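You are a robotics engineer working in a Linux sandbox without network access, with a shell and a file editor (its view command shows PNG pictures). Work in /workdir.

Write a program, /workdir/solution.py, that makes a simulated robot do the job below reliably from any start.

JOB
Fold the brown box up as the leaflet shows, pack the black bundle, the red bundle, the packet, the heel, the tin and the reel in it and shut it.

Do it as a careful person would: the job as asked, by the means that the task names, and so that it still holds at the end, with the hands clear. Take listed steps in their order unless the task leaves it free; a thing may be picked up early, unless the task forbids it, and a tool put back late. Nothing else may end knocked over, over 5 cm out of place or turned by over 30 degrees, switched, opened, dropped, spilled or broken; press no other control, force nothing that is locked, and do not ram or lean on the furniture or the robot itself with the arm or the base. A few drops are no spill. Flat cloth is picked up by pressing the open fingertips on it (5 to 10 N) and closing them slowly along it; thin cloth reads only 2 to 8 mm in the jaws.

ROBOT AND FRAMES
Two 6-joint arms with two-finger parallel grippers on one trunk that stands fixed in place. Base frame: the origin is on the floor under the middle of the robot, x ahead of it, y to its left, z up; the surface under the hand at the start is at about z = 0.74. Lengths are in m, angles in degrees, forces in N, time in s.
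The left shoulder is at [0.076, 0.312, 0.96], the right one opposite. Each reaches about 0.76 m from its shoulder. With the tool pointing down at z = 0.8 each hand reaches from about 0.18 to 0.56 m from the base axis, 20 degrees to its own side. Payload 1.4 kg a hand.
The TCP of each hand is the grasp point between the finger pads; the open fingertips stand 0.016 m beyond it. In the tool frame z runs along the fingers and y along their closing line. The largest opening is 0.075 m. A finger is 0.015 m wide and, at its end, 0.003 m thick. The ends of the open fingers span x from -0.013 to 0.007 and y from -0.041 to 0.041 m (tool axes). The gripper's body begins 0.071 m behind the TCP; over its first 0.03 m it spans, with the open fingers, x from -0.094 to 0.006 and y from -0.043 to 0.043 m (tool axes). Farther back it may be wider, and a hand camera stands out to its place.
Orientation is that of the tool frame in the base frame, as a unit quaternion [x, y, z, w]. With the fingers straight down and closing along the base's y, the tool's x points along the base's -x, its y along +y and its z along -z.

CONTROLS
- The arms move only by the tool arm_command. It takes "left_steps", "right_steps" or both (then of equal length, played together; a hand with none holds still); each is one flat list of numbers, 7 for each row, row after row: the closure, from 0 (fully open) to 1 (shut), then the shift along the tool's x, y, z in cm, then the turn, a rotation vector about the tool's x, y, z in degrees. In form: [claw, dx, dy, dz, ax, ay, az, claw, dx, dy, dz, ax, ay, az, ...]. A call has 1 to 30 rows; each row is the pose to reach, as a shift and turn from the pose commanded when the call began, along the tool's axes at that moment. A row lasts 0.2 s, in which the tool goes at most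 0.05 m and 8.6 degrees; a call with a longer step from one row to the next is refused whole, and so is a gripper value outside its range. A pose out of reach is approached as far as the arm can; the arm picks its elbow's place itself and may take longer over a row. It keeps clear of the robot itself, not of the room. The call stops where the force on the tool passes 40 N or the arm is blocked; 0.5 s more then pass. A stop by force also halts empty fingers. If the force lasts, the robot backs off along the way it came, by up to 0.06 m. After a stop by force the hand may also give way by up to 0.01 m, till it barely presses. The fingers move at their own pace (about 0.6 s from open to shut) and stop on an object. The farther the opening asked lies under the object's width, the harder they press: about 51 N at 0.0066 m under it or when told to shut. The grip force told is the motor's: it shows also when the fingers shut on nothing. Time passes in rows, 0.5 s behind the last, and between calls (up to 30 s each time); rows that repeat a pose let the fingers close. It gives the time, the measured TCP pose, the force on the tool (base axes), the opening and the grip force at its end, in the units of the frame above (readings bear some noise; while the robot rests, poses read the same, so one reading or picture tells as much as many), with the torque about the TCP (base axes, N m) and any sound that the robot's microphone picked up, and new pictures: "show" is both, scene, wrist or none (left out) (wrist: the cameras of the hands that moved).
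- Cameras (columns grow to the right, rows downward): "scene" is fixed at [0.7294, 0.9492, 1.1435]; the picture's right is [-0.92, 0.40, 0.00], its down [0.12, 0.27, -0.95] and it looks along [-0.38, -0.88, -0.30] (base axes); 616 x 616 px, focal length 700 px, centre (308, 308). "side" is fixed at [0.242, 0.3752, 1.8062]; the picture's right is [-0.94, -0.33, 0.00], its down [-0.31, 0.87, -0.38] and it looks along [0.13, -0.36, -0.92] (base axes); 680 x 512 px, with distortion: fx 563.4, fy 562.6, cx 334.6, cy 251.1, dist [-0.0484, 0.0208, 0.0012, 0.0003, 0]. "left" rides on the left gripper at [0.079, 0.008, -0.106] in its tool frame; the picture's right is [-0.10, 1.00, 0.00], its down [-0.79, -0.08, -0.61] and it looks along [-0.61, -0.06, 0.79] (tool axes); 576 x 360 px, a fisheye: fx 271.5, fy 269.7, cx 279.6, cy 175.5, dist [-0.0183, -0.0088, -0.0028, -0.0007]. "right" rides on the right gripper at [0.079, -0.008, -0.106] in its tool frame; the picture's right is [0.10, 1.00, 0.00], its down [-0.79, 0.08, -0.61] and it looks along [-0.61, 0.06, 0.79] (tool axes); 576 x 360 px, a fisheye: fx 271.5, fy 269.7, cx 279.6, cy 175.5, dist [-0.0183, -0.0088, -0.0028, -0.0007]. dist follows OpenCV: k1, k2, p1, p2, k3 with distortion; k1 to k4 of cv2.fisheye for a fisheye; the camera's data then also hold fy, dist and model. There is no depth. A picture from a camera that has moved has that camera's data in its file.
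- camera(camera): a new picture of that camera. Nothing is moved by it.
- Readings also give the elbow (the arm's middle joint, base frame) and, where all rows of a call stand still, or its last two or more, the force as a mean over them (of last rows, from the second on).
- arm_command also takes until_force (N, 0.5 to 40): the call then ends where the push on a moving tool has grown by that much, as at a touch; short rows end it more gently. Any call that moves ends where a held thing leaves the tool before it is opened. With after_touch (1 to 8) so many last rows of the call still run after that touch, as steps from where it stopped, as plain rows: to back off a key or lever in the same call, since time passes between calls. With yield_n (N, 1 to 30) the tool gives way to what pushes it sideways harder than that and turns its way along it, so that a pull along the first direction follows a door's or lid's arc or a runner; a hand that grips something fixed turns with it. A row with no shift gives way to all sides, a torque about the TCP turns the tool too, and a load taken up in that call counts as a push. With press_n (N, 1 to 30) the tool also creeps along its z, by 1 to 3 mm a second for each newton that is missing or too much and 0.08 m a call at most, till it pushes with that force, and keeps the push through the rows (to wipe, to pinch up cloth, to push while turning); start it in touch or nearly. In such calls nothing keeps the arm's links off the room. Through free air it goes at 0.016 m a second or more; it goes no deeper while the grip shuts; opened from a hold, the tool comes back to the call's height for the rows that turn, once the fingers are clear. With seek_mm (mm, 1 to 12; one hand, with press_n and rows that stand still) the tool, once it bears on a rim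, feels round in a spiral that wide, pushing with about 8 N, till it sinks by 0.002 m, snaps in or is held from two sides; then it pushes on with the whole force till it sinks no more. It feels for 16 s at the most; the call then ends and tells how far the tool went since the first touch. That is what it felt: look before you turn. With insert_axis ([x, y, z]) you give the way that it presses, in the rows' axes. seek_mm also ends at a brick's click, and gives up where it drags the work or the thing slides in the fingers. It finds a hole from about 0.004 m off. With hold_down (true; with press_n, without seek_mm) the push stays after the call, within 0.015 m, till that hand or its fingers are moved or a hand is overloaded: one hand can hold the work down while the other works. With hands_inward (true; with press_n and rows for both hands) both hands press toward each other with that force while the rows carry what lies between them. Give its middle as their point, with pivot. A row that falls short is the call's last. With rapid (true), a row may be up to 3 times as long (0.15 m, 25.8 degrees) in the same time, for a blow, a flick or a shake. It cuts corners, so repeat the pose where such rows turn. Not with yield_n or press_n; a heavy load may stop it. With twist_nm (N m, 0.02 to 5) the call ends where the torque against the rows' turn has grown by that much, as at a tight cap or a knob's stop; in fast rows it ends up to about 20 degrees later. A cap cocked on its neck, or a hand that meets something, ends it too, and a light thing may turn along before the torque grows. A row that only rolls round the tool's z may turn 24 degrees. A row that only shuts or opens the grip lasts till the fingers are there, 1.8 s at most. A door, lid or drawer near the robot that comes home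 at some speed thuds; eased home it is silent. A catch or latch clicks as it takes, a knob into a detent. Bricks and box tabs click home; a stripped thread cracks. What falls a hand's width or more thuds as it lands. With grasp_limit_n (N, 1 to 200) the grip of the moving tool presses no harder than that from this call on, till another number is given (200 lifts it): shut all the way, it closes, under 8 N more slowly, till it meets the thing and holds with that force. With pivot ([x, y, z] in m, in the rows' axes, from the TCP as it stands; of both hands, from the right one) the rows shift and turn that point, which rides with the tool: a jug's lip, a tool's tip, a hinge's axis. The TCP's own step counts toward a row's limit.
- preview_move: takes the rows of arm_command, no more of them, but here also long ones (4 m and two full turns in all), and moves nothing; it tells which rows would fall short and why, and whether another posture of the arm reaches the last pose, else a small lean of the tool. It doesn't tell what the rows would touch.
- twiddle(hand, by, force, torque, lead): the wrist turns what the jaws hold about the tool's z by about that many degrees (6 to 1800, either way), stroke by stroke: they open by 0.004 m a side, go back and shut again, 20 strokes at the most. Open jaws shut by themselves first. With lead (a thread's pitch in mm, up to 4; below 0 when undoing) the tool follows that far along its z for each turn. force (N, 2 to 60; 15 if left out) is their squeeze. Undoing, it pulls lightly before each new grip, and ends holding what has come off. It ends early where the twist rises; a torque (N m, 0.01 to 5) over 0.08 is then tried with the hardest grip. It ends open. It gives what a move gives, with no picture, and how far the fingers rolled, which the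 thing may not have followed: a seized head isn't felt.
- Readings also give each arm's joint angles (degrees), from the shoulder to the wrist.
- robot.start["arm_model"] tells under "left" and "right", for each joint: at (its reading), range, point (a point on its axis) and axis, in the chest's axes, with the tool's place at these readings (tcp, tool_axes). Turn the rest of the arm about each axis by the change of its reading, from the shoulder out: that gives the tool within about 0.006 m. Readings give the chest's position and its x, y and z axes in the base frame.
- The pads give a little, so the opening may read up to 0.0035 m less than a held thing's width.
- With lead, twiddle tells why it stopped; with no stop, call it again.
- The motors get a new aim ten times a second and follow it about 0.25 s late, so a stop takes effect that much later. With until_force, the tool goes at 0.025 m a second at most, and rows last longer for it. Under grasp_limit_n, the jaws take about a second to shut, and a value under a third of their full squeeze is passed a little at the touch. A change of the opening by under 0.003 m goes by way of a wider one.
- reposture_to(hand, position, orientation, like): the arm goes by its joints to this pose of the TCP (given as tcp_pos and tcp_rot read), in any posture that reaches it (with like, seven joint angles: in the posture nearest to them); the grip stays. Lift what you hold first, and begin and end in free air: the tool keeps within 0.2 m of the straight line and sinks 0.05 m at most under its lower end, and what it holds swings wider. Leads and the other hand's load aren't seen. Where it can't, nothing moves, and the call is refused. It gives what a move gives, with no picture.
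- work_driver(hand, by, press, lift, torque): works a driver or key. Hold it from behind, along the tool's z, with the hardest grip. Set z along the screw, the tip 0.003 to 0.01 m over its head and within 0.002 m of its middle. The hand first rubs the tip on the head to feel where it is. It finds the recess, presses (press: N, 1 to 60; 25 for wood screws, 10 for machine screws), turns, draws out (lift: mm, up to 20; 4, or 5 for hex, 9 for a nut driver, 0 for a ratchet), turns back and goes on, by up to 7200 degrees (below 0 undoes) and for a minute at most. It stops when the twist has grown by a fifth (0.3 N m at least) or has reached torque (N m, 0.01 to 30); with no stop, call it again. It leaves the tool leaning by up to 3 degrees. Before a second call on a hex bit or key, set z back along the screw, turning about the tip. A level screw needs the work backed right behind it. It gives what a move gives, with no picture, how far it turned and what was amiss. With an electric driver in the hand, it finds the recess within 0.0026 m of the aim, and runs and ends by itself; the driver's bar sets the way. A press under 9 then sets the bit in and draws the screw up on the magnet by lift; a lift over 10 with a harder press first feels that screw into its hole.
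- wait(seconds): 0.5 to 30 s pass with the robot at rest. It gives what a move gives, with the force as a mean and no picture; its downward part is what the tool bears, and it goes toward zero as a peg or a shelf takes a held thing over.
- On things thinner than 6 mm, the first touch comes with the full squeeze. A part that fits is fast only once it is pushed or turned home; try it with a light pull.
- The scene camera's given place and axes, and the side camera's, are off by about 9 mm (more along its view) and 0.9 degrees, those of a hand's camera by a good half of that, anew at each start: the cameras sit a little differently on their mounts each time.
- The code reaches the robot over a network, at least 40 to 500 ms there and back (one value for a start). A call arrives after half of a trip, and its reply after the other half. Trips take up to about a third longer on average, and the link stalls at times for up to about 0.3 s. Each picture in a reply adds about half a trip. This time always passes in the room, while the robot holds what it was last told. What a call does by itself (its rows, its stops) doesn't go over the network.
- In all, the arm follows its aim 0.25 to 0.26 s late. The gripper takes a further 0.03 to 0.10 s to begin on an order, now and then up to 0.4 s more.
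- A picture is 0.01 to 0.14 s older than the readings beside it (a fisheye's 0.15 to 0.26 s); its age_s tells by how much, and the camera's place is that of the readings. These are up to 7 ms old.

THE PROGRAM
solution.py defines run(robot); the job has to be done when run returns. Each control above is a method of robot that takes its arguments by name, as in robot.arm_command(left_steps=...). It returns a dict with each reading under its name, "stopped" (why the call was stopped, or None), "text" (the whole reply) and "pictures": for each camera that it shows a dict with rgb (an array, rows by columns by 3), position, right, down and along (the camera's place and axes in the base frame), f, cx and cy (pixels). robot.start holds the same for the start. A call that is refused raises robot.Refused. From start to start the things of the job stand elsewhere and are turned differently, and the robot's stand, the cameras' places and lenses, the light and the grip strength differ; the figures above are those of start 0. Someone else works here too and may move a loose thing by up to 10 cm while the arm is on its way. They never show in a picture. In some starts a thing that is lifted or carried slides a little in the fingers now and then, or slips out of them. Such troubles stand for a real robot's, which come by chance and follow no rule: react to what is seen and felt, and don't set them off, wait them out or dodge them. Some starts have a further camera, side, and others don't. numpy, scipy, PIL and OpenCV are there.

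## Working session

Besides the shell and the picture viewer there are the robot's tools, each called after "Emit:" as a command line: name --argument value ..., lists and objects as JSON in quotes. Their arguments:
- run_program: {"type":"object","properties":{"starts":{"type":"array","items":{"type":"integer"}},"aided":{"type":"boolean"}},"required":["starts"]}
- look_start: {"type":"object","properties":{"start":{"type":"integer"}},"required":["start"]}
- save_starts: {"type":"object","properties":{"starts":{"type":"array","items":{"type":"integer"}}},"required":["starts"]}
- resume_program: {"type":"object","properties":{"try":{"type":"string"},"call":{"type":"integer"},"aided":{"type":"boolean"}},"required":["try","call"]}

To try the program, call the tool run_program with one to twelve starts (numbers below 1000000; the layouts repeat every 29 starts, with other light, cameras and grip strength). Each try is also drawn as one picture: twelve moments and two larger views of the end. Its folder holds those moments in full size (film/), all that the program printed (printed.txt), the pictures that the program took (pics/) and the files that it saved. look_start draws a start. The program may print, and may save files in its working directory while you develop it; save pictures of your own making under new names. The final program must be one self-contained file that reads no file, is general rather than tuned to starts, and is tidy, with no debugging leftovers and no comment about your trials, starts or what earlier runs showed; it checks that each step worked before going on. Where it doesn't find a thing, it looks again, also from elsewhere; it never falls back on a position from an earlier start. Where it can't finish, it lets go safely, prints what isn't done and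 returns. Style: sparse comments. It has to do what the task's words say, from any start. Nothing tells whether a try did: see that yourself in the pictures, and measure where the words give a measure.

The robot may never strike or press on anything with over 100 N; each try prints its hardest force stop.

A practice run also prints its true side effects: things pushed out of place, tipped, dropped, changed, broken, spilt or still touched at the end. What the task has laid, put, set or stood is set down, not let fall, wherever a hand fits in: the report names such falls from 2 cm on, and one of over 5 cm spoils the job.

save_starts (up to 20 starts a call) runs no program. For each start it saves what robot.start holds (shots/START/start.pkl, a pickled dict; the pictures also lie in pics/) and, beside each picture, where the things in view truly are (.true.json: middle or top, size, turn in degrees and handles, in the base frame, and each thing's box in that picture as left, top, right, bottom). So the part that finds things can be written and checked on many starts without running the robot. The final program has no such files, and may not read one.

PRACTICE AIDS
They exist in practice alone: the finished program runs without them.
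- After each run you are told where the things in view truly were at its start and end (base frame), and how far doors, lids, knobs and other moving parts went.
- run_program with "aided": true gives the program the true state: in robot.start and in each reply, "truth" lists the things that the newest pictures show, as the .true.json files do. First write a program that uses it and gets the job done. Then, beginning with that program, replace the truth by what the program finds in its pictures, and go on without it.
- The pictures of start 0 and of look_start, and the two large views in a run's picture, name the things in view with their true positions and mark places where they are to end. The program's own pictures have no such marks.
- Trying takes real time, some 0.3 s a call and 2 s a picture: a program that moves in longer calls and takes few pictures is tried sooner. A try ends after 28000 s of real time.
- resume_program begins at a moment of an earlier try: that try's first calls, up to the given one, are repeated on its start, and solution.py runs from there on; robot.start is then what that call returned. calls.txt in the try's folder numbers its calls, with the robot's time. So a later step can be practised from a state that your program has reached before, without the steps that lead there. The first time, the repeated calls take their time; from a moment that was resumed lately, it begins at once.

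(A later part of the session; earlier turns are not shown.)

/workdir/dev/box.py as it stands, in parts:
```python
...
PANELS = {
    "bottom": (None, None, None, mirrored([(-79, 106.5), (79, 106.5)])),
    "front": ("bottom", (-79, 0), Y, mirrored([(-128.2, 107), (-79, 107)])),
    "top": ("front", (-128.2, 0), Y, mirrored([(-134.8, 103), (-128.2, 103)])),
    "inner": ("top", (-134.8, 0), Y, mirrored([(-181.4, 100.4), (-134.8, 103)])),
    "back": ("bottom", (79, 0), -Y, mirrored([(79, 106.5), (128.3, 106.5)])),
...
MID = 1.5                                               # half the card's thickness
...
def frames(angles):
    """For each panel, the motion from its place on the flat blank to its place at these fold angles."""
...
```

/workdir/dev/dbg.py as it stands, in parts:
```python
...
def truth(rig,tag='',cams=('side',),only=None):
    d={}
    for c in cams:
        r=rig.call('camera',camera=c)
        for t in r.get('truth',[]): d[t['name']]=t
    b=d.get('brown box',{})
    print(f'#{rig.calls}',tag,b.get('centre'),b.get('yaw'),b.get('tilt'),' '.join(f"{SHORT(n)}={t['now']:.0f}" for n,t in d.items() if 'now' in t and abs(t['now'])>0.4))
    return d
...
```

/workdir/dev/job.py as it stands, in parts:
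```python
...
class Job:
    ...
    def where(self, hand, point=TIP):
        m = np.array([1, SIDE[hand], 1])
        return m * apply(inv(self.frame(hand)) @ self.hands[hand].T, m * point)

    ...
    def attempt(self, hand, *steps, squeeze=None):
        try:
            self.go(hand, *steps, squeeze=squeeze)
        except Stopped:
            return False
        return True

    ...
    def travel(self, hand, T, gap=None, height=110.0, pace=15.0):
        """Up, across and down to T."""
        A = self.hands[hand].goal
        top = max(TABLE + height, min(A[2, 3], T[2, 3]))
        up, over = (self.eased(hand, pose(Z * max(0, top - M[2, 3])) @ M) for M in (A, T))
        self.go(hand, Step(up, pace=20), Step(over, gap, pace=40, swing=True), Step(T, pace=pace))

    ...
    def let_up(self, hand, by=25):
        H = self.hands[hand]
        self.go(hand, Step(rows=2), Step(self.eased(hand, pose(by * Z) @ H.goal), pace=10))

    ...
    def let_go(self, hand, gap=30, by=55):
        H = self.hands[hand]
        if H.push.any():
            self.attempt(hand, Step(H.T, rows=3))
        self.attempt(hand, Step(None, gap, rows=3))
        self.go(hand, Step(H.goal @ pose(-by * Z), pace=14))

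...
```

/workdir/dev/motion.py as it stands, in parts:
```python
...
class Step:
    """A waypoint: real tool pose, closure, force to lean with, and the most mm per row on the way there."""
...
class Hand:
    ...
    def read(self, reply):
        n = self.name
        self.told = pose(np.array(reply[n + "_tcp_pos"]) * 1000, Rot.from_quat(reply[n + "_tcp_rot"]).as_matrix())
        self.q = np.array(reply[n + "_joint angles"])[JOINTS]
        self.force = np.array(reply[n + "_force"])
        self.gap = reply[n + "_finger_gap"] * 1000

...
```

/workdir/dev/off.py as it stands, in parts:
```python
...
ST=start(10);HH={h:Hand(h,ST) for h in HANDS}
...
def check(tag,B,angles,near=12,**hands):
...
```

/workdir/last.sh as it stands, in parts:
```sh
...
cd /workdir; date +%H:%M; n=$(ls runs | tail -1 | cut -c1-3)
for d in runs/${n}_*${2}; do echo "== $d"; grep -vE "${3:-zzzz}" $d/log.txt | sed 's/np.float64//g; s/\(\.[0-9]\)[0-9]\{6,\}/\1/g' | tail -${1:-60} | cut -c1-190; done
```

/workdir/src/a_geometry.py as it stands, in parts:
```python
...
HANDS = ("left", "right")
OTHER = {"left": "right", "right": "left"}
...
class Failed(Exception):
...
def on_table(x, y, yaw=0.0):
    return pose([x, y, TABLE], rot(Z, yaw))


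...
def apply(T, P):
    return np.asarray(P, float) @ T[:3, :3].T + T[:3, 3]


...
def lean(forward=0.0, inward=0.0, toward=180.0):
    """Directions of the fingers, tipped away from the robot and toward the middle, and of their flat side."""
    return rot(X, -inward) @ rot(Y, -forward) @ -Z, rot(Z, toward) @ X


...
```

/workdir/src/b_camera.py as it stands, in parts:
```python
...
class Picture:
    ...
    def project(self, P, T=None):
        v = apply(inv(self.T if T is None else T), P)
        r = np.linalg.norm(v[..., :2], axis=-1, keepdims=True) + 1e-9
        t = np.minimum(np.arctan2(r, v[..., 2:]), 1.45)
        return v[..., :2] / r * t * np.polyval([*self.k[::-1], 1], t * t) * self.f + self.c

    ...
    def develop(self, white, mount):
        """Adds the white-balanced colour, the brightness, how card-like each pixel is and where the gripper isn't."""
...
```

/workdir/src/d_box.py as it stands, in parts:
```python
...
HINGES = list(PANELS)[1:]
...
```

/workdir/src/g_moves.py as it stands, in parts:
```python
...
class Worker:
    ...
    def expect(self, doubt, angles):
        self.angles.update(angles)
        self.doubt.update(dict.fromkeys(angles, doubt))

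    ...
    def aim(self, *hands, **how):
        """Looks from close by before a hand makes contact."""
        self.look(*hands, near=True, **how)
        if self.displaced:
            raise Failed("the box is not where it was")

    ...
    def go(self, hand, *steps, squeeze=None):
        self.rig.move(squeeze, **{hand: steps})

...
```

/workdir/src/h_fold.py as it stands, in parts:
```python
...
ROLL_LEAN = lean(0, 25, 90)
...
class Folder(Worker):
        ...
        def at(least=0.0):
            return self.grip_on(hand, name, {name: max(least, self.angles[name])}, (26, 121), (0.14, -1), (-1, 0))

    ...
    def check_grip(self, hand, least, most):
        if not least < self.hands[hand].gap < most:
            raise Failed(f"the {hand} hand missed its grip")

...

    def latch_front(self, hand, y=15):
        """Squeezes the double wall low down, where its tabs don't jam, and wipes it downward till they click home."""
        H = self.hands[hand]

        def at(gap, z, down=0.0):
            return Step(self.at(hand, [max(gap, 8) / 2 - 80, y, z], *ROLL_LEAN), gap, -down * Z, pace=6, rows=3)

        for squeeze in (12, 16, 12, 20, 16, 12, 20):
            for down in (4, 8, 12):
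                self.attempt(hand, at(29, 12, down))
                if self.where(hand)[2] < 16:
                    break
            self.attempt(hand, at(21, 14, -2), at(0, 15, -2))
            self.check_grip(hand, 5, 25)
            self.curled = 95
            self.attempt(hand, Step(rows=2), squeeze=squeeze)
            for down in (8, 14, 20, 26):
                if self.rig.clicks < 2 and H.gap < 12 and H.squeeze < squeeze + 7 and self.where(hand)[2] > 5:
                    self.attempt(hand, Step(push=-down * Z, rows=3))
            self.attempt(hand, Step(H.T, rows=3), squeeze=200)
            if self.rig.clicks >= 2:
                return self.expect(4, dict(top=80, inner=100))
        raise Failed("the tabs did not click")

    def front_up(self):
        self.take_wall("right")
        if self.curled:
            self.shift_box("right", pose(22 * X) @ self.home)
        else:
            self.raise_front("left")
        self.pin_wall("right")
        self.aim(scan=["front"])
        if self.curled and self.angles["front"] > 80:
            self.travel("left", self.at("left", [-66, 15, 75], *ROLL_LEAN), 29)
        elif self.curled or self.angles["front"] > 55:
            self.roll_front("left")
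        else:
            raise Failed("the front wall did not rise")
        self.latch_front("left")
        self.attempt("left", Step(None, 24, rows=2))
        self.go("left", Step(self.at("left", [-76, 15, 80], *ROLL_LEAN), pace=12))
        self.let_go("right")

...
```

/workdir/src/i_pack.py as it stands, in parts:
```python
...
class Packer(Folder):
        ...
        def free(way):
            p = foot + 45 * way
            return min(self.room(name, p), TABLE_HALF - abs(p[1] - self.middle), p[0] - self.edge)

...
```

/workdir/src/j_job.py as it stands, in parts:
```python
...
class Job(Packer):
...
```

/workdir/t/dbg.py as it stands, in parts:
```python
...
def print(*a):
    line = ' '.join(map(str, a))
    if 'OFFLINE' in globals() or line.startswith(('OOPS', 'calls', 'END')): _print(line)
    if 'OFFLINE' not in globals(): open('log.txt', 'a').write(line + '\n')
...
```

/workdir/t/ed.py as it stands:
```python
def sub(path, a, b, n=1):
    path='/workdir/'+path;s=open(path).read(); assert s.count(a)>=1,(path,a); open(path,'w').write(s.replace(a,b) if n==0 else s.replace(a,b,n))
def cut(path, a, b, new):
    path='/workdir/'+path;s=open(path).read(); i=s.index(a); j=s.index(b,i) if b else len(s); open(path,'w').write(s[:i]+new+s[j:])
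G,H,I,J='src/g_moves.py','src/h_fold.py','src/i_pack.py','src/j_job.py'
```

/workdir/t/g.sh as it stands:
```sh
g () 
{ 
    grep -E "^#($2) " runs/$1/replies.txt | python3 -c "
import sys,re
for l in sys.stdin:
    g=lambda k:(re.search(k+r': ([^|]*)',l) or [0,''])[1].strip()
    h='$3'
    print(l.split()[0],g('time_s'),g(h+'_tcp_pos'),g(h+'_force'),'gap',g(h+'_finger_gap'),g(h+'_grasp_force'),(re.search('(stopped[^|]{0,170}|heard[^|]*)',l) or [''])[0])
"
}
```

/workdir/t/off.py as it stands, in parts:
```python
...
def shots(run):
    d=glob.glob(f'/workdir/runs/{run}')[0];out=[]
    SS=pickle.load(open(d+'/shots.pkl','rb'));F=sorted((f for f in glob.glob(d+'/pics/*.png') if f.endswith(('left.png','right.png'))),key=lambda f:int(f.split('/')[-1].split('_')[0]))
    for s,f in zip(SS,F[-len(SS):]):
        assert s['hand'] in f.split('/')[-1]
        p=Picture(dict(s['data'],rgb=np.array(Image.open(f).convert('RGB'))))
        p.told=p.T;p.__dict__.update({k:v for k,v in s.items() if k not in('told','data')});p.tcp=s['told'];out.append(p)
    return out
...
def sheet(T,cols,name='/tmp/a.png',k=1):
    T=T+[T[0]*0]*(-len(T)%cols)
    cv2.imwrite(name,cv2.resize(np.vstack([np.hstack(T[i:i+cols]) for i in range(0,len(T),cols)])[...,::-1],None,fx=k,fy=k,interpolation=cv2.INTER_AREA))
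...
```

```bash
cd /workdir && cat > t/latch.py <<'EOF'
import sys,glob,re
for a in sys.argv[1:]:
  for d in sorted(glob.glob('/workdir/runs/'+a)):
    o=[]
    try: L=open(d+'/log.txt').read().split('\n')
    except: continue
    for l in L:
        m=re.match(r'\s+latch \[\s*(\S+)\s+(\S+)\s*\] gap (\S+) grip (\S+) F (\S+) front=(\S+) top=(\S+) inner=(\S+)',l)
        if m:
            x,z,g,q,F,fr,t,i=map(float,m.groups())
            o.append(f"| z{z:.0f} {t:.0f}/{i:.0f}" if g>20 else f"{'S' if F==2 else int(-F)}:{q:.0f}N,{t:.0f}")
        elif 'SOUND' in l and 'click' in l: o.append('*'*l.count('click'))
        elif 'latch_front' in l: break
    print(d[-11:].replace('_start',':'),' '.join(o)[:170])
EOF
python3 t/latch.py "099*" "096*" "094*" "092*"
```

```text
/099:0 | z12 98/56 S:51N,70 0:13N,70 8:13N,71 ** 14:14N,80 0:51N,80
099:12 | z17 98/54 | z12 98/57 S:49N,70 0:13N,71 8:14N,71 14:13N,72 20:13N,80 ** 26:15N,80 0:53N,80
099:13 | z10 98/57 S:53N,72 0:14N,72 8:14N,72 ** 14:15N,80 0:53N,80
099:14 | z10 86/70 S:30N,69 0:31N,69 0:31N,69 | z10 66/89 S:52N,68 0:18N,68 8:18N,68 14:19N,68 20:19N,69 26:15N,70 0:52N,70 | z8 64/91 S:46N,68 0:13N,68 8:13N,68 14:14N,68 20:14
099:16 | z16 97/54 | z10 97/59 S:58N,70 0:15N,71 8:15N,71 14:15N,72 ** 20:16N,80 0:58N,80
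099:17 | z14 98/55 S:52N,70 0:14N,71 8:13N,71 14:14N,78 ** 20:14N,80 0:54N,81
/099:2 | z15 98/54 S:58N,70 0:14N,70 8:14N,71 14:15N,77 ** 20:12N,82 0:58N,82
099:20 | z18 97/54 | z6 97/59 S:54N,70 0:14N,70 8:14N,70 14:14N,72 20:14N,78 0:54N,78 | z8 78/101 ** S:54N,79 0:19N,79 0:54N,79
099:22 | z15 97/56 S:41N,70 0:41N,70 0:41N,70 | z10 72/84 S:56N,68 0:19N,68 8:20N,68 14:19N,69 20:20N,71 0:57N,71 | z6 74/104 S:56N,75 0:14N,75 8:14N,75 14:14N,76 ** 20:15N,80 0
099:26 | z21 98/49 | z13 98/55 S:58N,70 0:14N,70 8:15N,71 14:15N,74 ** 20:15N,80 0:58N,81
/099:6 | z14 98/55 S:50N,70 0:14N,70 8:13N,71 ** 14:14N,80 0:54N,80
/099:9 | z11 98/56 S:54N,69 0:14N,70 8:14N,71 14:15N,80 ** 20:10N,80 0:54N,80
96:119 | z12 98/56 S:53N,70 S:5N,73 0:10N,72 8:10N,72 14:10N,72 20:12N,72 25:14N,72 0:52N,69 | z9 71/85 S:52N,69 S:2N,72 0:12N,70 8:13N,70 14:12N,70 20:14N,70 25:16N,70 29:14N,7
96:137 | z17 98/54 | z7 97/59 S:42N,70 S:7N,73 0:10N,71 8:9N,70 14:11N,70 0:55N,70 | z8 70/109 S:55N,70 S:0N,70 0:15N,70 8:15N,70 14:14N,70 20:16N,70 25:17N,70 0:12N,73 0:54N,74
/096:3 | z10 98/58 S:33N,69
6:9325 | z15 98/55 S:39N,70 S:0N,70 0:28N,70 8:28N,70 14:28N,70 20:28N,70 25:28N,71 29:29N,77 0:29N,78 | z7 78/101 S:58N,78 S:0N,78 0:19N,79 8:19N,79 14:19N,79 ** 20:19N,80 0:59
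94:119 | z17 98/54 | z9 97/58 S:51N,70 8:8N,70 14:10N,70 | z13 70/109 S:52N,69 8:9N,69 14:10N,70 20:10N,70 | z12 70/109 S:52N,69 8:9N,69 14:9N,70 20:11N,71 26:10N,71 | z14 70/10
94:137 | z13 98/58 S:33N,69 8:33N,69 14:33N,69 | z13 70/107 S:36N,68 8:36N,68 14:36N,68 20:36N,68 26:36N,70 0:0N,70 S:55N,69 8:10N,71 | z12 74/105 S:56N,76 8:12N,76 | z13 77/102
94:138 | z9 97/58 S:56N,70 8:14N,70 14:15N,77 | z10 78/101 S:55N,79 8:9N,79 ** 14:11N,80
94:140 | z14 98/54 S:53N,71 8:10N,75 ** 14:10N,80
94:141 | z13 98/57 S:52N,70 8:13N,71 14:14N,80 ** 20:16N,80
94:143 | z22 98/48 | z13 98/56 S:53N,73 8:11N,74 ** 14:11N,80
4:6306 | z14 98/54 S:53N,70 8:9N,77 ** 14:13N,81
4:8338 | z14 98/55 S:56N,69 8:10N,73 ** 14:15N,80
4:9325 | z11 96/62 S:39N,70 8:39N,70 14:39N,70 20:39N,70 0:0N,70 S:39N,69 8:39N,69 14:39N,69 20:38N,69 26:39N,69 0:0N,70 S:40N,70 8:40N,70 14:40N,70 20:40N,70 0:0N,70 S:45N,70 8
092:59 | z12 97/60 S:36N,69 8:37N,69 14:37N,69 20:37N,70 0:1N,70 S:36N,70 8:35N,70 14:35N,70 | z11 70/108 S:41N,68 8:40N,68 14:40N,68 20:41N,68 26:40N,69 0:0N,70 S:55N,70 8:14N,
092:60 | z16 98/54 S:58N,69 8:12N,70 14:13N,76 ** 20:16N,80
092:64 | z17 98/52 | z6 98/58 S:31N,70 8:32N,70 14:32N,70 | z17 70/107 | z6 70/107 S:54N,69 8:9N,70 14:10N,78 ** 20:14N,81
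092:66 | z14 98/55 S:54N,70 8:10N,74 ** 14:15N,80
092:67 | z16 98/54 S:54N,70 8:9N,77 ** 14:14N,80
092:70 | z9 96/58 S:54N,71 8:10N,75 | z12 77/102 S:53N,79 ** 8:9N,80
092:77 | z18 98/51 | z6 98/57 ** S:51N,81
092:78 | z14 98/54 S:54N,69 8:11N,73 ** 14:11N,80
092:81 | z15 98/55 S:48N,70 8:8N,73 ** 14:10N,80
092:84 | z15 97/53 S:58N,74 8:10N,75 14:16N,78 ** 20:17N,80
092:86 | z19 98/52 | z10 98/57 S:56N,70 8:10N,73 ** 14:10N,80
092:98 | z12 98/56 S:52N,69 8:9N,75 ** 14:10N,80
```

```bash
cd /workdir && sed -n '30,70p' t/off.py | cut -c1-260; sed -n '1,62p' src/h_fold.py
```

```text
_F=np.array(_F)
def cloud(h,T,gap,q=None):
    arm=HH[h].arm;q,room=arm.solve(T,q);_,P,A=arm.chain(q)
    F=_F+[0,gap/2,0];F=np.r_[F,F*[1,-1,1]]
    C={'tip':F[F[:,2]>-10],'finger':F[F[:,2]<=-10],'body':np.r_[_grid([-94,-43,-95],[6,43,-71],8),_cyl(np.array([-44,0,-95.]),np.array([-44,0,-205.]),31)],
       'cam':np.r_[_grid([78,-20,-138],[108,20,-104]),_cyl(np.array([-14,0,-131.]),np.array([80,0,-127.]),5)]}
    C={k:apply(T,v) for k,v in C.items()}
    c=apply(T,[-44,0,-172.]);out=A[4]*np.sign(A[4]@(P[4]-c))
    C['wrist']=np.r_[_cyl(c+out*35,c+out*100,36),_cyl(P[3]-A[3]*35,P[3]+A[3]*35,35),_cyl(P[3],P[2],30,14)]
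    return C,q,room
def panel_dist(P,B,angles):
    out={}
    for n,F in frames(angles).items():
        v=apply(inv(B@F),P)-[0,0,MID];O=np.array(PANELS[n][3],float);E=np.roll(O,-1,0)-O
        t=np.clip(((v[:,None,:2]-O)*E).sum(-1)/(E*E).sum(-1),0,1);d=np.linalg.norm(v[:,None,:2]-O-t[...,None]*E,axis=-1).min(1)
        out[n]=np.hypot(np.where(depth_in(O,v)>0,0,d),v[:,2]).min()-MID
    return out
def check(tag,B,angles,near=12,**hands):
    cl={};s=tag
    for h,(T,gap) in hands.items():
        C,q,room=cloud(h,T,gap);cl[h]=np.concatenate(list(C.values()));s+=f' | {h[0].upper()} room {room:.0f}'+(f' q{q.round()}' if room<8 else '')
        for k,P in C.items():
            d=np.linalg.norm(np.maximum(np.abs(P-[40,0,830])-[120,420,30],0),axis=1).min()
            if d<near+8: s+=f' {k}-PLATE {d:.0f}'
            if k!='tip' and P[:,2].min()-740<near: s+=f' {k}-table {P[:,2].min()-740:.0f}'
            for n,d in panel_dist(P,B,angles).items():
                if d<(near if k!='tip' else 3): s+=f' {k}-{SHORT(n)} {d:.0f}'
    if len(cl)==2: s+=f" | apart {cKDTree(cl['left']).query(cl['right'])[0].min():.0f}"
    print(s);return cl
def overlay(pic,C,angles,k=2,col=(255,0,0),im=None):
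    im=cv2.resize(pic.rgb,None,fx=k,fy=k,interpolation=cv2.INTER_CUBIC) if im is None else im
    for n,F in frames(angles).items():
        O=np.array(PANELS[n][3],float);O=np.concatenate([np.linspace(a,b,12) for a,b in zip(O,np.roll(O,-1,0))])
        u=(pic.project(apply(F,np.c_[O,O[:,0]*0+MID]),C)+.5)*k-.5;cv2.polylines(im,[np.int32(u*16)],True,col,1,cv2.LINE_AA,4)
    return im
def sheet(T,cols,name='/tmp/a.png',k=1):
    T=T+[T[0]*0]*(-len(T)%cols)
    cv2.imwrite(name,cv2.resize(np.vstack([np.hstack(T[i:i+cols]) for i in range(0,len(T),cols)])[...,::-1],None,fx=k,fy=k,interpolation=cv2.INTER_AREA))
def old_shots(run):
    S=pickle.load(open(glob.glob(f'/workdir/runs/{run}*/shots.pkl')[0],'rb'));out=[];A=dict.fromkeys(HINGES,0.);B=None
    for i,s in enumerate(S):


# ---- folding

SIDE_LEANS = leans((90, 10, 45, 180), (135, 10, 25, 180))
EAR_LEANS = {"front": leans((0, -13, 44, 95), (25, -5, 40, 92), (45, 6, 34, 90), (90, 12, 10, 80), (150, 8, -12, 80)),
             "back": leans((0, 0, 28, 180), (90, -6, 5, 180), (150, -3, -10, 160))}
SIDE_FOLD = {"left": 147, "right": 138}
EAR_FOLDS = {"front": ((-122, 128), 146), "back": ((122, 128), 158)}
EARS = {"front": 76, "back": 85}                        # flatter ears jam their wall
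ROLL_LEAN = lean(0, 25, 90)
EDGE_GRIPS = {"wing": ((244, 128), (-0.6, -1), (-1, 0)), "flap": ((301, 36), (-1, -0.6), (0, 1))}


class Folder(Worker):
    """Card springs back by some 40 %, so every crease is folded well past the angle at which it is to rest."""
    home = grip = None
    curled = 0                                          # how far the front strip stays rolled after a failed try

    def pinch_ear(self, hand, inward):
        """Tries to grip the flat back ear across its width, one finger in the slit beside it."""
        H, gap = self.hands[hand], 58

        def spot(z):
            return self.at(hand, [96, 103, z], *lean(25, inward), TIP - Y * gap / 2)

        self.travel(hand, spot(16), gap, height=20 if apart(H.goal, spot(16))[0] < 60 else 110)
        self.aim(hand)
        self.go(hand, Step(spot(8), gap, pace=4))
        self.aim(hand)
        self.attempt(hand, Step(spot(0), pace=3), Step(spot(0), push=-8 * Z, rows=2))
        for opening, rows in ((53, 1), (49, 1), (45.7, 1), (42.5, 3), (39, 1)):
            self.attempt(hand, Step(None, opening, push=-8 * Z, rows=rows))
        if H.gap > 41.3:
            self.attempt(hand, Step(None, 30, push=-6 * Z, rows=2), Step(pose(Z) @ H.T, rows=2))
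        return H.gap > 41

    def side_up(self, hand):
        H, name, other = self.hands[hand], hand + " side", OTHER[hand]
        self.hold(other, 0, 65, 18, 25)
        self.aim()
        for inward in (0.5, 0.5, 2, -1) * 2 + (None,):
            if self.angles[name] > 10:
                break
            if inward is None:
                raise Failed("the side wall stayed flat")
            if self.pinch_ear(hand, inward):
                crease = apply(self.frame(hand), MIRROR[hand] * [0, 106.5, MID])
                path = [about(crease, SIDE[hand] * self.box[:3, 0], a) @ H.T for a in (8, 16, 24, 32, 40, 48, 30)]
                self.attempt(hand, *[Step(T, pace=4) for T in path])
                self.let_go(hand, 52, 30)
                self.expect(12, {name: 15})
                self.aim()
            else:
                self.let_up(hand, 14)

        def under(out):
            return pose(self.way(hand, out * Y)) @ self.against(hand, name, {}, (10, 147), *SIDE_LEANS(0), 2)[0]

        self.travel(hand, pose(4 * Z) @ under(22), 0, height=70)
        self.aim()
        self.rig.move(**{hand: [Step(under(18), pace=4), Step(under(0), pace=5)],
```

```bash
cd /workdir && python3 - <<'EOF'
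exec(open('/workdir/t/off.py').read())
class _R:
    class Refused(Exception): pass
    start=ST
j=Job(_R())
A=dict.fromkeys(HINGES,0.)|{'front':90,'top':70,'inner':110}|{f'{h} {n}':90 for h in HANDS for n in ('side','front ear','back ear')}
for hy in (-30,30):
  j.box=on_table(358,hy)
  for y,l in ((62,(8,20,180)),(70,(12,20,180)),(70,(12,28,180)),(70,(8,25,160)),(70,(5,25,140)),(80,(5,20,150)),(70,(0,30,90)),(80,(12,15,180))):
    check(f'{hy} {y} {l}',j.box,A,near=6,left=(j.at('left',[-75,15,10],*ROLL_LEAN),9),right=(j.at('right',[-73,y,53],*lean(*l)),0))
F=frames(A)
for n in ('front','top','inner'):
    O=np.array(PANELS[n][3],float);print(n,[apply(F[n],[x,0,z])[::2].round(1).tolist() for x in (O[:,0].min(),O[:,0].max()) for z in (0,2*MID)])
EOF
sed -n '/def take_wall/,/def raise_front/p' src/h_fold.py; grep -E "^#(33[5-9]|34[0-9]) " runs/099_start14/log.txt | cut -c1-160
```

```text
-30 62 (8, 20, 180) | L room 57 tip-front -1 tip-inner 1 finger-front -1 finger-top -1 finger-inner 1 | R room 41 tip-front 1 tip-top -1 tip-inner 1 | apart 21
-30 70 (12, 20, 180) | L room 57 tip-front -1 tip-inner 1 finger-front -1 finger-top -1 finger-inner 1 | R room 36 tip-front 1 tip-top -1 tip-inner 1 tip-Rfear 1 | apart 27
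-30 70 (12, 28, 180) | L room 57 tip-front -1 tip-inner 1 finger-front -1 finger-top -1 finger-inner 1 | R room 31 tip-front 1 tip-top -1 tip-inner 1 tip-Rfear 1 cam-PLATE 7 | apart 39
-30 70 (8, 25, 160) | L room 57 tip-front -1 tip-inner 1 finger-front -1 finger-top -1 finger-inner 1 | R room 38 tip-front 1 tip-top -1 tip-inner 2 tip-Rfear 1 | apart 20
-30 70 (5, 25, 140) | L room 57 tip-front -1 tip-inner 1 finger-front -1 finger-top -1 finger-inner 1 | R room 41 tip-front 1 tip-top -1 tip-inner 0 tip-Rfear 1 | apart 4
-30 80 (5, 20, 150) | L room 57 tip-front -1 tip-inner 1 finger-front -1 finger-top -1 finger-inner 1 | R room 43 tip-front 1 tip-top -1 tip-inner 1 tip-Rfear 1 | apart 12
-30 70 (0, 30, 90) | L room 57 tip-front -1 tip-inner 1 finger-front -1 finger-top -1 finger-inner 1 | R room 37 tip-front 2 tip-top -1 tip-inner -1 tip-Rfear 0 | apart 7
-30 80 (12, 15, 180) | L room 57 tip-front -1 tip-inner 1 finger-front -1 finger-top -1 finger-inner 1 | R room 38 tip-front 1 tip-top -1 tip-inner 1 tip-Rfear 1 | apart 28
30 62 (8, 20, 180) | L room 45 tip-front -1 tip-inner 1 finger-front -1 finger-top -1 finger-inner 1 | R room 49 tip-front 1 tip-top -1 tip-inner 1 | apart 21
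30 70 (12, 20, 180) | L room 45 tip-front -1 tip-inner 1 finger-front -1 finger-top -1 finger-inner 1 | R room 44 tip-front 1 tip-top -1 tip-inner 1 tip-Rfear 1 | apart 25
30 70 (12, 28, 180) | L room 45 tip-front -1 tip-inner 1 finger-front -1 finger-top -1 finger-inner 1 | R room 38 tip-front 1 tip-top -1 tip-inner 1 tip-Rfear 1 cam-PLATE 7 | apart 39
30 70 (8, 25, 160) | L room 45 tip-front -1 tip-inner 1 finger-front -1 finger-top -1 finger-inner 1 | R room 46 tip-front 1 tip-top -1 tip-inner 2 tip-Rfear 1 | apart 22
30 70 (5, 25, 140) | L room 45 tip-front -1 tip-inner 1 finger-front -1 finger-top -1 finger-inner 1 | R room 49 tip-front 1 tip-top -1 tip-inner 0 tip-Rfear 1 | apart 8
30 80 (5, 20, 150) | L room 45 tip-front -1 tip-inner 1 finger-front -1 finger-top -1 finger-inner 1 | R room 51 tip-front 1 tip-top -1 tip-inner 1 tip-Rfear 1 | apart 13
30 70 (0, 30, 90) | L room 45 tip-front -1 tip-inner 1 finger-front -1 finger-top -1 finger-inner 1 | R room 45 tip-front 2 tip-top -1 tip-inner -1 tip-Rfear 0 | apart 10
30 80 (12, 15, 180) | L room 45 tip-front -1 tip-inner 1 finger-front -1 finger-top -1 finger-inner 1 | R room 46 tip-front 1 tip-top -1 tip-inner 1 tip-Rfear 1 | apart 19
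front [[-80.5, 50.7], [-77.5, 50.7], [-80.5, 1.5], [-77.5, 1.5]]
top [[-73.3, 54.4], [-72.3, 51.5], [-79.5, 52.1], [-78.5, 49.3]]
inner [[-71.3, 6.4], [-74.3, 6.4], [-71.3, 53.0], [-74.3, 53.0]]
    def take_wall(self, hand):
        """Grips a side wall deep down and stands it upright."""
        H, name = self.hands[hand], hand + " side"

        def at(least=0.0):
            return self.grip_on(hand, name, {name: max(least, self.angles[name])}, (26, 121), (0.14, -1), (-1, 0))

        self.travel(hand, at() @ pose(-50 * Z), 30, height=125)
        self.aim()
        self.go(hand, Step(at(), pace=8), Step(at(), 0, rows=4))
        self.check_grip(hand, 1, 5)
        self.go(hand, Step(at(86), pace=6))
        self.grip = inv(self.box) @ H.goal
        self.expect(4, {name: 86})

    def check_grip(self, hand, least, most):
        if not least < self.hands[hand].gap < most:
            raise Failed(f"the {hand} hand missed its grip")

    def raise_front(self, hand):
#337 look aim lr n59 s0.84 box err [-3, -1, 0] -0 front=78(+15) Lfear=87(-5) Rside=92(-6) Rfear=89(-6)
#349 roll_front left g36.3/2.2 (364,-25) y-1 t0 inner=64 Rside=92 top=74 front=89 Rbear=101 Lfear=91 Rfear=90 Lside=88
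```

```bash
cd /workdir && grep -h "roll_front left" runs/099_*/log.txt | grep -oE "(top|inner)=[0-9]+" | paste - - | tr '\t\n' ' ;'; cat > /tmp/e4.py <<'EOF'
exec(open('/workdir/t/ed.py').read())
cut(H,'''    def latch_front(self''','''    def front_up(self''','''    def press_wall(self, hand):
        """Presses on top of the double wall while the other hand holds it together."""
        def at(z):
            return self.at(hand, [-73, 68, z], *lean(6, 23))

        if self.hands[hand].gap > 1:
            self.let_go(hand, 40)
        self.travel(hand, at(72), 0, height=90)
        self.aim()
        self.go(hand, Step(at(52), pace=4))
        for down in (8, 16, 24, 31):
            if self.rig.clicks < 2 and self.where(hand)[2] > 42:
                self.attempt(hand, Step(push=-down * Z, rows=3))
        self.let_up(hand)

    def latch_front(self, hand, y=15):
        """Squeezes the double wall low down, where its tabs don't jam, and wipes it downward till they click home."""
        H = self.hands[hand]

        def at(gap, z, down=0.0):
            return Step(self.at(hand, [max(gap, 8) / 2 - 80, y, z], *ROLL_LEAN), gap, -down * Z, pace=6, rows=3)

        def can_slide():
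            return self.rig.clicks < 2 and H.gap < 12 and H.squeeze < 22

        for _ in range(6):
            for down in (4, 8, 12):
                self.attempt(hand, at(29, 12, down))
                if self.where(hand)[2] < 16:
                    break
            self.attempt(hand, at(21, 14, -2), at(0, 15, -2))
            self.check_grip(hand, 5, 25)
            self.curled = 95
            self.expect(4, dict(top=75, inner=105))
            self.attempt(hand, Step(rows=2), squeeze=12)
            for down in (8, 14, 20):
                if can_slide() and self.where(hand)[2] > 5:
                    self.attempt(hand, Step(push=-down * Z, rows=3))
            if can_slide():
                self.attempt(hand, Step(push=-10 * Z, rows=2))
                self.press_wall(OTHER[hand])
            self.attempt(hand, Step(H.T, rows=3), squeeze=200)
            if self.rig.clicks >= 2:
                return
        raise Failed("the tabs did not click")

''')
EOF
python3 /tmp/e4.py; sed -n '/def front_up/,/def back_up/p' src/h_fold.py | tail -12
```

```text
inner=35 top=99;inner=41 top=97;inner=37 top=98;inner=64 top=74;inner=67 top=46;top=28 inner=15;top=30 inner=10;inner=38 top=97;inner=38 top=98;inner=35 top=97;inner=39 top=97;inner=35 top=98;top=98 inner=36;inner=34 top=98;inner=36 top=98;        B = inv(self.placed(hand)) @ self.box
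        now = B[0, 3], SIDE[hand] * B[1, 3], SIDE[hand] * heading(B[:3, 0]), *map(self.angles.get, ("back", "lid", panel))
        steps, holds = [], []
        for a, b in zip((now, *keys), keys):
            for key in between([a, b], int(np.abs(np.subtract(b, a)).max() / 8) + 1):
                self.box = self.placed(hand, *key[:3])
                steps.append(Step(self.edge_pose(hand, panel, *key[3:]), pace=16))
                holds.append(Step(self.box @ self.grip, push=-4 * Z, pace=16))
        self.rig.move(**{hand: steps, OTHER[hand]: holds})
        self.angles.update(zip(("back", "lid", panel), keys[-1][3:]))

    def back_up(self, hand):
```

```bash
cd /workdir && f(){ echo "== $1"; sed -n '/stage h/,$p' runs/099_start$1/log.txt | grep -E "$2|RECOV|STOP" | grep -vE "^#[0-9]+ look" | sed 's/np.float64//g; s/[()]//g; s/  */ /g; s/\.,/,/g; s/\.\]/]/g; s/stowed False//; s/ bundle//' | cut -c1-125 | sed -n "$3"; }; f 16 heel 1,24p; f 22 packet 1,22p;  f 26 packet 1,20p; f 6 heel 1,24p
```

```text
== 16
 glance 495 pick heel look 0 seen [-141, -205], 152 true [-142, -203, 11], 62, 0  room 10
#501 pick right heel g74.8/48.7 382,3 y26 t0 
 DROPPED heel 0.52 502
 RECOVER 502 the right hand missed its grip ['bring', 'set_down', 'check_grip']
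 find 518 heel look 0 seen [ -45, -221], -109 true [ -42, -205, 22], -46, 152 
 glance 522 drag heel look 0 seen [ -35, -205], -127 true [ -42, -205, 22], -46, 152  room -13
 glance 526 drag heel look 0 seen None true [ -42, -205, 22], -46, 152  room False
#526 drag right heel g74.8/74.7 382,3 y26 t0 
 find 536 heel look 0 seen [ -39, -206], -129 true [ -42, -205, 22], -46, 152 
 glance 540 drag heel look 0 seen None true [ -42, -205, 22], -46, 152  room False
#540 drag right heel g74.8/74.7 382,3 y26 t0 
 find 550 heel look 0 seen [ -39, -205], -127 true [ -42, -205, 22], -46, 152 
 glance 554 drag heel look 0 seen None true [ -42, -205, 22], -46, 152  room False
#554 drag right heel g74.8/74.7 382,3 y26 t0 
 find 564 heel look 0 seen [ 22, 148], -125 true [ -42, -205, 22], -46, 152 
 glance 568 pick heel look 0 seen None true [ -42, -205, 22], -46, 152  room False
#568 pick left heel g74.8/74.7 382,3 y26 t0 
 find 578 heel look 0 seen [ -45, -219], -117 true [ -42, -205, 22], -46, 152 
 glance 582 drag heel look 0 seen [ -33, -213], 130 true [ -42, -205, 22], -46, 152  room 1
#588 drag right heel g74.8/74.6 382,3 y26 t0 
 glance 592 pick heel look 0 seen None true [-161, -108, 11], -45, 180  room False
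#592 pick right heel g74.8/74.6 382,3 y26 t0 
 find 602 heel look 0 seen [-162, -113], -117 true [-161, -108, 11], -45, 180 
 glance 604 pick heel look 0 seen [-167, -111], -40 true [-161, -108, 11], -45, 180  room 10
== 22
 RECOVER 450 the left hand missed its grip ['bring', 'set_down', 'check_grip']
#531 make_way left packet g41.4/74.7 340,-24 y-26 t0 
 glance 533 drag packet look 0 seen [ 98, 260], 94 true [ 99, 260, 11], -85, 0  room -20
#539 drag left packet g74.7/74.7 340,-24 y-26 t0 
 glance 541 pick packet look 0 seen [ 63, 248], 98 true [ 64, 248, 11], -82, 0  room 10
 glance 543 pick packet look 0 seen [ 66, 248], 97 true [ 64, 248, 11], -82, 0  room 10
#549 pick left packet g39.7/74.7 340,-24 y-26 t0 
 DROPPED packet 0.68 550
 RECOVER 550 the left hand missed its grip ['bring', 'set_down', 'check_grip']
 find 566 packet look 0 seen [ 7, 118], 18 true [-14, 143, 20], -161, 90 
 glance 570 drag packet look 2 seen [-14, 147], 18 true [-14, 143, 20], -161, 90  room 10
#570 drag left packet g75.0/74.7 340,-24 y-26 t0 
 glance 572 pick packet look 2 seen [-13, 145], 18 true [-14, 143, 20], -161, 90  room 10
#576 topple left packet g61.4/74.7 336,-35 y-24 t0 
#577 pick left packet g61.4/74.7 336,-35 y-24 t0 
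 glance 579 pick packet look 2 seen [-21, 171], 16 true [-16, 181, 20], -165, 90  room 10
#583 topple left packet g61.8/74.7 336,-35 y-24 t0 
#584 pick left packet g61.8/74.7 336,-35 y-24 t0 
 glance 586 pick packet look 2 seen [-28, 197], 15 true [-22, 206, 20], -166, 90  room 10
 glance 588 pick packet look 2 seen [-26, 197], -165 true [-22, 206, 20], -166, 90  room 10
#592 topple left packet g61.6/74.7 336,-35 y-24 t0 
#593 pick left packet g61.6/74.7 336,-35 y-24 t0 
== 26
#486 make_way left packet g41.6/74.3 336,-15 y-24 t0 
 glance 488 drag packet look 0 seen [176, 325], 89 true [173, 325, 11], 90, 0  room -20
#496 drag left packet g0.0/74.3 336,-15 y-24 t0 
 glance 498 pick packet look 0 seen [ 46, 294], 90 true [ 46, 295, 11], 90, 0  room 10
#504 pick left packet g39.2/74.3 336,-15 y-24 t0 
 DROPPED packet 0.74 505
 RECOVER 505 the left hand missed its grip ['bring', 'set_down', 'check_grip']
 find 521 packet look 0 seen [-10, 124], 29 true [-30, 151, 20], 28, 90 
 glance 525 drag packet look 2 seen [-32, 153], -151 true [-30, 151, 20], 28, 90  room 10
#525 drag left packet g74.8/74.3 336,-15 y-23 t0 
 glance 527 pick packet look 2 seen [-32, 152], 29 true [-30, 151, 20], 28, 90  room 10
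#531 topple left packet g61.5/74.3 336,-15 y-23 t0 
#532 pick left packet g61.5/74.3 336,-15 y-23 t0 
 glance 534 pick packet look 2 seen [-45, 178], 28 true [-42, 176, 20], 27, 90  room 10
#538 topple left packet g61.6/74.3 336,-15 y-23 t0 
#539 pick left packet g61.6/74.3 336,-15 y-23 t0 
 glance 541 pick packet look 2 seen [-56, 204], -154 true [-55, 203, 20], 26, 90  room 10
#545 topple left packet g61.6/74.3 336,-15 y-23 t0 
#546 pick left packet g61.6/74.3 336,-15 y-23 t0 
 glance 548 pick packet look 2 seen [-70, 229], 24 true [-67, 227, 20], 24, 90  room 10
== 6
 RECOVER 405 the left hand missed its grip ['bring', 'set_down', 'check_grip']
 glance 547 pick heel look 0 seen [ -50, -270], 175 true [ -47, -271, 11], 87, 0  room 10
#553 pick right heel g74.6/48.7 389,-14 y23 t0 
 DROPPED heel 0.79 554
 RECOVER 554 the right hand missed its grip ['bring', 'set_down', 'check_grip']
 find 570 heel look 0 seen [ -88, -107], -143 true [ -99, -115, 24], -134, 85 
 glance 574 pick heel look 1 seen [-101, -119], -43 true [ -99, -115, 24], -134, 85  room -2
#574 pick right heel g74.6/74.6 389,-14 y23 t0 
 glance 578 drag heel look 2 seen [ -97, -119], 141 true [ -99, -115, 24], -134, 85  room -4
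 glance 580 drag heel look 2 seen [ -98, -115], -39 true [ -99, -115, 24], -134, 85  room -7
 RECOVER 583 the right hand missed its grip ['bring', 'drag', 'check_grip']
 find 599 heel look 0 seen [ -84, -120], 53 true [ -93, -127, 24], -93, 85 
 glance 603 pick heel look 2 seen [ -92, -131], -171 true [ -93, -127, 24], -93, 85  room -7
#603 pick right heel g74.6/74.6 389,-4 y21 t0 
 glance 607 drag heel look 2 seen [ -89, -126], -177 true [ -93, -127, 24], -93, 85  room -12
 RECOVER 610 the right hand missed its grip ['bring', 'drag', 'check_grip']
 find 626 heel look 0 seen [ -87, -121], 47 true [ -95, -126, 24], -94, 85 
 glance 630 pick heel look 2 seen [ -92, -129], -167 true [ -95, -126, 24], -94, 85  room -5
#630 pick right heel g74.6/75.0 389,-4 y22 t0 
 glance 634 drag heel look 2 seen [ -89, -126], -179 true [ -95, -126, 24], -94, 85  room -11
 RECOVER 637 the right hand missed its grip ['bring', 'drag', 'check_grip']
 find 653 heel look 0 seen [ -87, -117], 49 true [ -96, -124, 24], -87, 85 
 glance 657 pick heel look 2 seen [ -96, -127], 14 true [ -96, -124, 24], -87, 85  room -3
#657 pick right heel g74.6/74.9 389,-4 y22 t0 
```

```bash
cd /workdir && grep -h -A2 "topple.* \(heel\|tin\)" runs/099_*/log.txt | sed 's/np.float64//g; s/[()]//g; s/  */ /g' | cut -c1-120 | head -12; . t/g.sh; g 099_start6 "58[1-3]|60[89]|610" right | cut -c1-150; python3 - <<'EOF'
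exec(open('/workdir/t/off.py').read())
T=[]
for r,cs in (('099_start16',(522,526,592,604)),('099_start6',(580,607))):
    T+=[p.rgb for p in shots(r) if p.call in cs]
sheet(T,2,k=.85)
EOF
```

```text
#581 1173.5 [0.3464, -0.162, 0.8317] [1.5, 0.1, -1.3] gap 0.0746 0.1 
#582 1177.9 [0.3432, -0.161, 0.7897] [0.3, -5.8, 24.7] gap 0.0743 0.1 
#583 1184.2 [0.3524, -0.1603, 0.8082] [0.0, -0.1, -0.3] gap 0.0001 0.0 
#608 1215.5 [0.3547, -0.1581, 0.8322] [1.0, -1.7, 0.6] gap 0.0746 0.1 
#609 1219.9 [0.3528, -0.157, 0.7995] [-0.7, -4.0, 29.6] gap 0.0463 0.1 
#610 1224.4 [0.3549, -0.159, 0.8077] [-0.3, 0.3, -1.3] gap 0.0 15.7 
```

View /tmp/a.png

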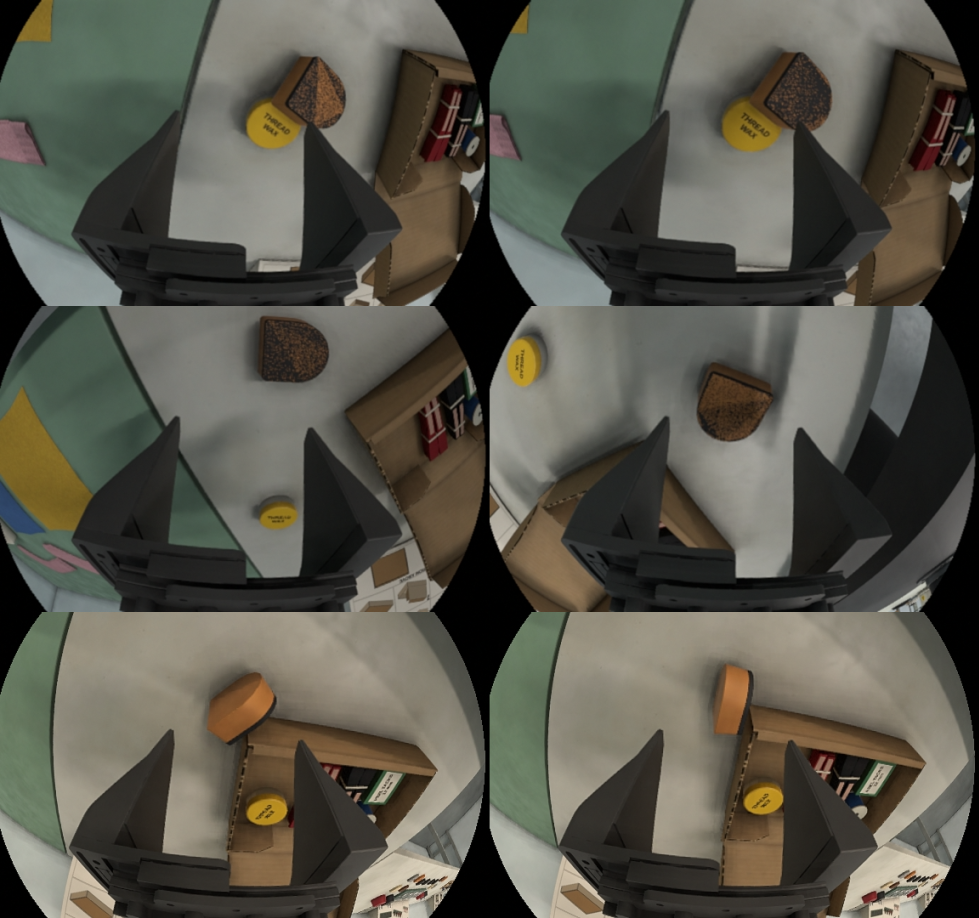

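```bash
cd /workdir && f(){ echo "== $1"; sed -n '/stage h/,$p' runs/099_start$1/log.txt | grep -E "$2|RECOV|STOP" | grep -vE "^#[0-9]+ (look|pick|drag)" | sed 's/np.float64//g; s/[()]//g; s/  */ /g; s/\.,/,/g; s/\.\]/]/g; s/stowed False//; s/ bundle//' | cut -c1-115 | sed -n "$3"; }; f 17 "red" 1,12p; f 26 "red" '3,40p' | tail -9;  f 20 "black" 2,14p; python3 - <<'EOF'
exec(open('/workdir/t/off.py').read())
S=shots('099_start16');cal=[p.cal for p in S if hasattr(p,'cal')][0]
for p in S:
    if p.call in (495,522,526,592,604):
        m,e,w=cal[p.hand];p.develop(w,m);c=np.array(p.truth['heel']['centre'])*1000+10*Z;u=p.project(c).astype(int)
        W=np.s_[u[1]-18:u[1]+18,u[0]-18:u[0]+18];around=np.percentile(p.light[::4,::4][p.free[::4,::4]>0],75)
        print(p.call,*[np.percentile(a[W],[10,50,90]).round(2).tolist() for a in (p.hue.astype(float),p.saturation.astype(float),around-p.light.astype(float))])
EOF
sed -n '/def develop/,/^def /p' src/b_camera.py
```

```text
== 17
 RECOVER 421 the left hand missed its grip ['bring', 'set_down', 'check_grip']
 glance 496 pick red look 0 seen [-250, -217], 51 true [-243, -214, 10], -37, 0  room 10
 DROPPED red 0.73 503
 RECOVER 503 the right hand missed its grip ['bring', 'set_down', 'check_grip']
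 find 519 red look 0 seen [ -59, -119], 33 true [-49, -87, 47], -79, 42 
 glance 523 drag red look 0 seen [-17, -81], -179 true [-49, -87, 47], -79, 42  room -13
 glance 525 drag red look 0 seen [-37, -85], -165 true [-49, -87, 47], -79, 42  room -18
 find 540 red look 0 seen [ -58, -118], 33 true [-48, -87, 46], -78, 42 
 glance 544 drag red look 0 seen [-16, -80], 179 true [-48, -87, 46], -78, 42  room -12
 glance 546 drag red look 0 seen [-59, -90], 11 true [-48, -87, 46], -78, 42  room -22
 glance 556 drag red look 0 seen [-17, -70], -177 true [-43, -75, 43], -84, 37  room -2
 glance 558 drag red look 0 seen [-28, -72], 179 true [-43, -75, 43], -84, 37  room -4
 find 930 red look 0 seen [ -63, -160], -144 true [-40, -94, 48], -180, 90 
 glance 934 pick red look 0 seen None true [-40, -94, 48], -180, 90  room False
 find 944 red look 0 seen [ -64, -156], -144 true [-40, -94, 48], -180, 90 
 glance 948 pick red look 0 seen None true [-39, -93, 47], -180, 91  room False
 find 958 red look 0 seen [ -54, -139], -150 true [-39, -93, 47], -180, 91 
 glance 964 drag red look 0 seen [-13, -70], 163 true [-39, -93, 47], -180, 91  room -14
 glance 966 drag red look 0 seen [ -42, -103], -177 true [-39, -93, 47], -180, 91  room -33
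 glance 978 pick red look 0 seen None true [-36, -89, 46], -170, 90  room False
 find 988 red look 0 seen [ -69, -177], -139 true [-36, -89, 46], -170, 90 
== 20
 STOP 542 ['left'] stopped in row 12 left hand: the held thing left the tool; the commanded pose [354. 1. 85]
 RECOVER 543 the left hand missed its grip ['bring', 'set_down', 'check_grip']
 find 560 black look 0 seen [-39, 141], 174 true [-43, 143, 16], 173, 90 
 glance 564 pick black look 0 seen None true [-43, 143, 16], 173, 90  room False
 find 574 black look 0 seen [-38, 142], 174 true [-43, 143, 16], 173, 90 
 glance 578 pick black look 0 seen None true [-43, 143, 16], 173, 90  room False
 find 588 black look 0 seen [-38, 142], 175 true [-43, 143, 16], 173, 90 
 glance 592 pick black look 0 seen None true [-43, 143, 16], 173, 90  room False
 find 602 black look 0 seen [-37, 142], 175 true [-43, 143, 16], 173, 90 
 glance 606 pick black look 0 seen None true [-43, 143, 16], 173, 90  room False
 find 616 black look 0 seen [-38, 142], 175 true [-43, 143, 16], 173, 90 
 glance 620 pick black look 0 seen None true [-43, 143, 16], 173, 90  room False
 find 630 black look 0 seen [-35, 142], 174 true [-43, 143, 16], 173, 90 
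495 [-51.98, -50.81, -48.94] [0.6, 0.61, 0.63] [0.3, 0.32, 0.38]
522 [-46.54, -42.2, -23.92] [0.2, 0.43, 0.54] [0.43, 0.62, 1.01]
526 [-31.32, -18.7, 24.37] [0.07, 0.16, 0.27] [0.81, 1.01, 1.15]
592 [-38.57, -31.69, -20.36] [0.18, 0.28, 0.36] [0.74, 0.93, 1.13]
604 [-51.35, -48.17, -43.94] [0.42, 0.48, 0.55] [0.91, 1.17, 1.36]
    def develop(self, white, mount):
        """Adds the white-balanced colour, the brightness, how card-like each pixel is and where the gripper isn't."""
        tint, self.light = colours(self.rgb)
        tint = (tint - white).astype(np.float32)
        self.hue, self.saturation = np.degrees(np.arctan2(tint[..., 1], tint[..., 0])), np.linalg.norm(tint, axis=-1)
        brown, stray = tint @ CARD / (CARD @ CARD), np.abs(tint @ unit(CARD[::-1] * [1, -1]))
        self.card = (ramp(brown, 0.2, 0.9) * ramp(brown, 2.1, 1.7) * ramp(stray, 0.13, 0.07)).astype(np.float32)
        hidden = np.zeros(self.light.shape, np.uint8)
        for s in (1, -1):
            for part in zip(FINGER_SHADOW[:-1], FINGER_SHADOW[1:]):
                P = [(x, s * (self.gap / 2 + y), z) for z, back, half in part for x, y in ((7, 0), (7, half), (back, 0))]
                cv2.fillConvexPoly(hidden, cv2.convexHull(np.int32(self.project(P, mount))), 1)
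        cv2.fillPoly(hidden, [np.int32(self.project(BODY_SHADOW, mount))], 1)
        rows, columns = np.indices(hidden.shape)
        self.free = (self.inside(np.stack([columns, rows], -1)) & (cv2.dilate(hidden, np.ones((7, 7))) == 0)
                     ).astype(np.float32)


CARD = np.array([0.175, -0.23])                         # tint: logs of red and of blue over green
FINGER_SHADOW = [(15, -3, 3), (0, -16, 5.5), (-20, -28, 10.5), (-50, -60, 23), (-62, -90, 25)]
BODY_SHADOW = [(7, y, -62) for y in range(-54, 55, 18)] + [(7, 54, -140), (7, 0, -140), (7, -54, -140)]


def ramp(v, zero, one):
```

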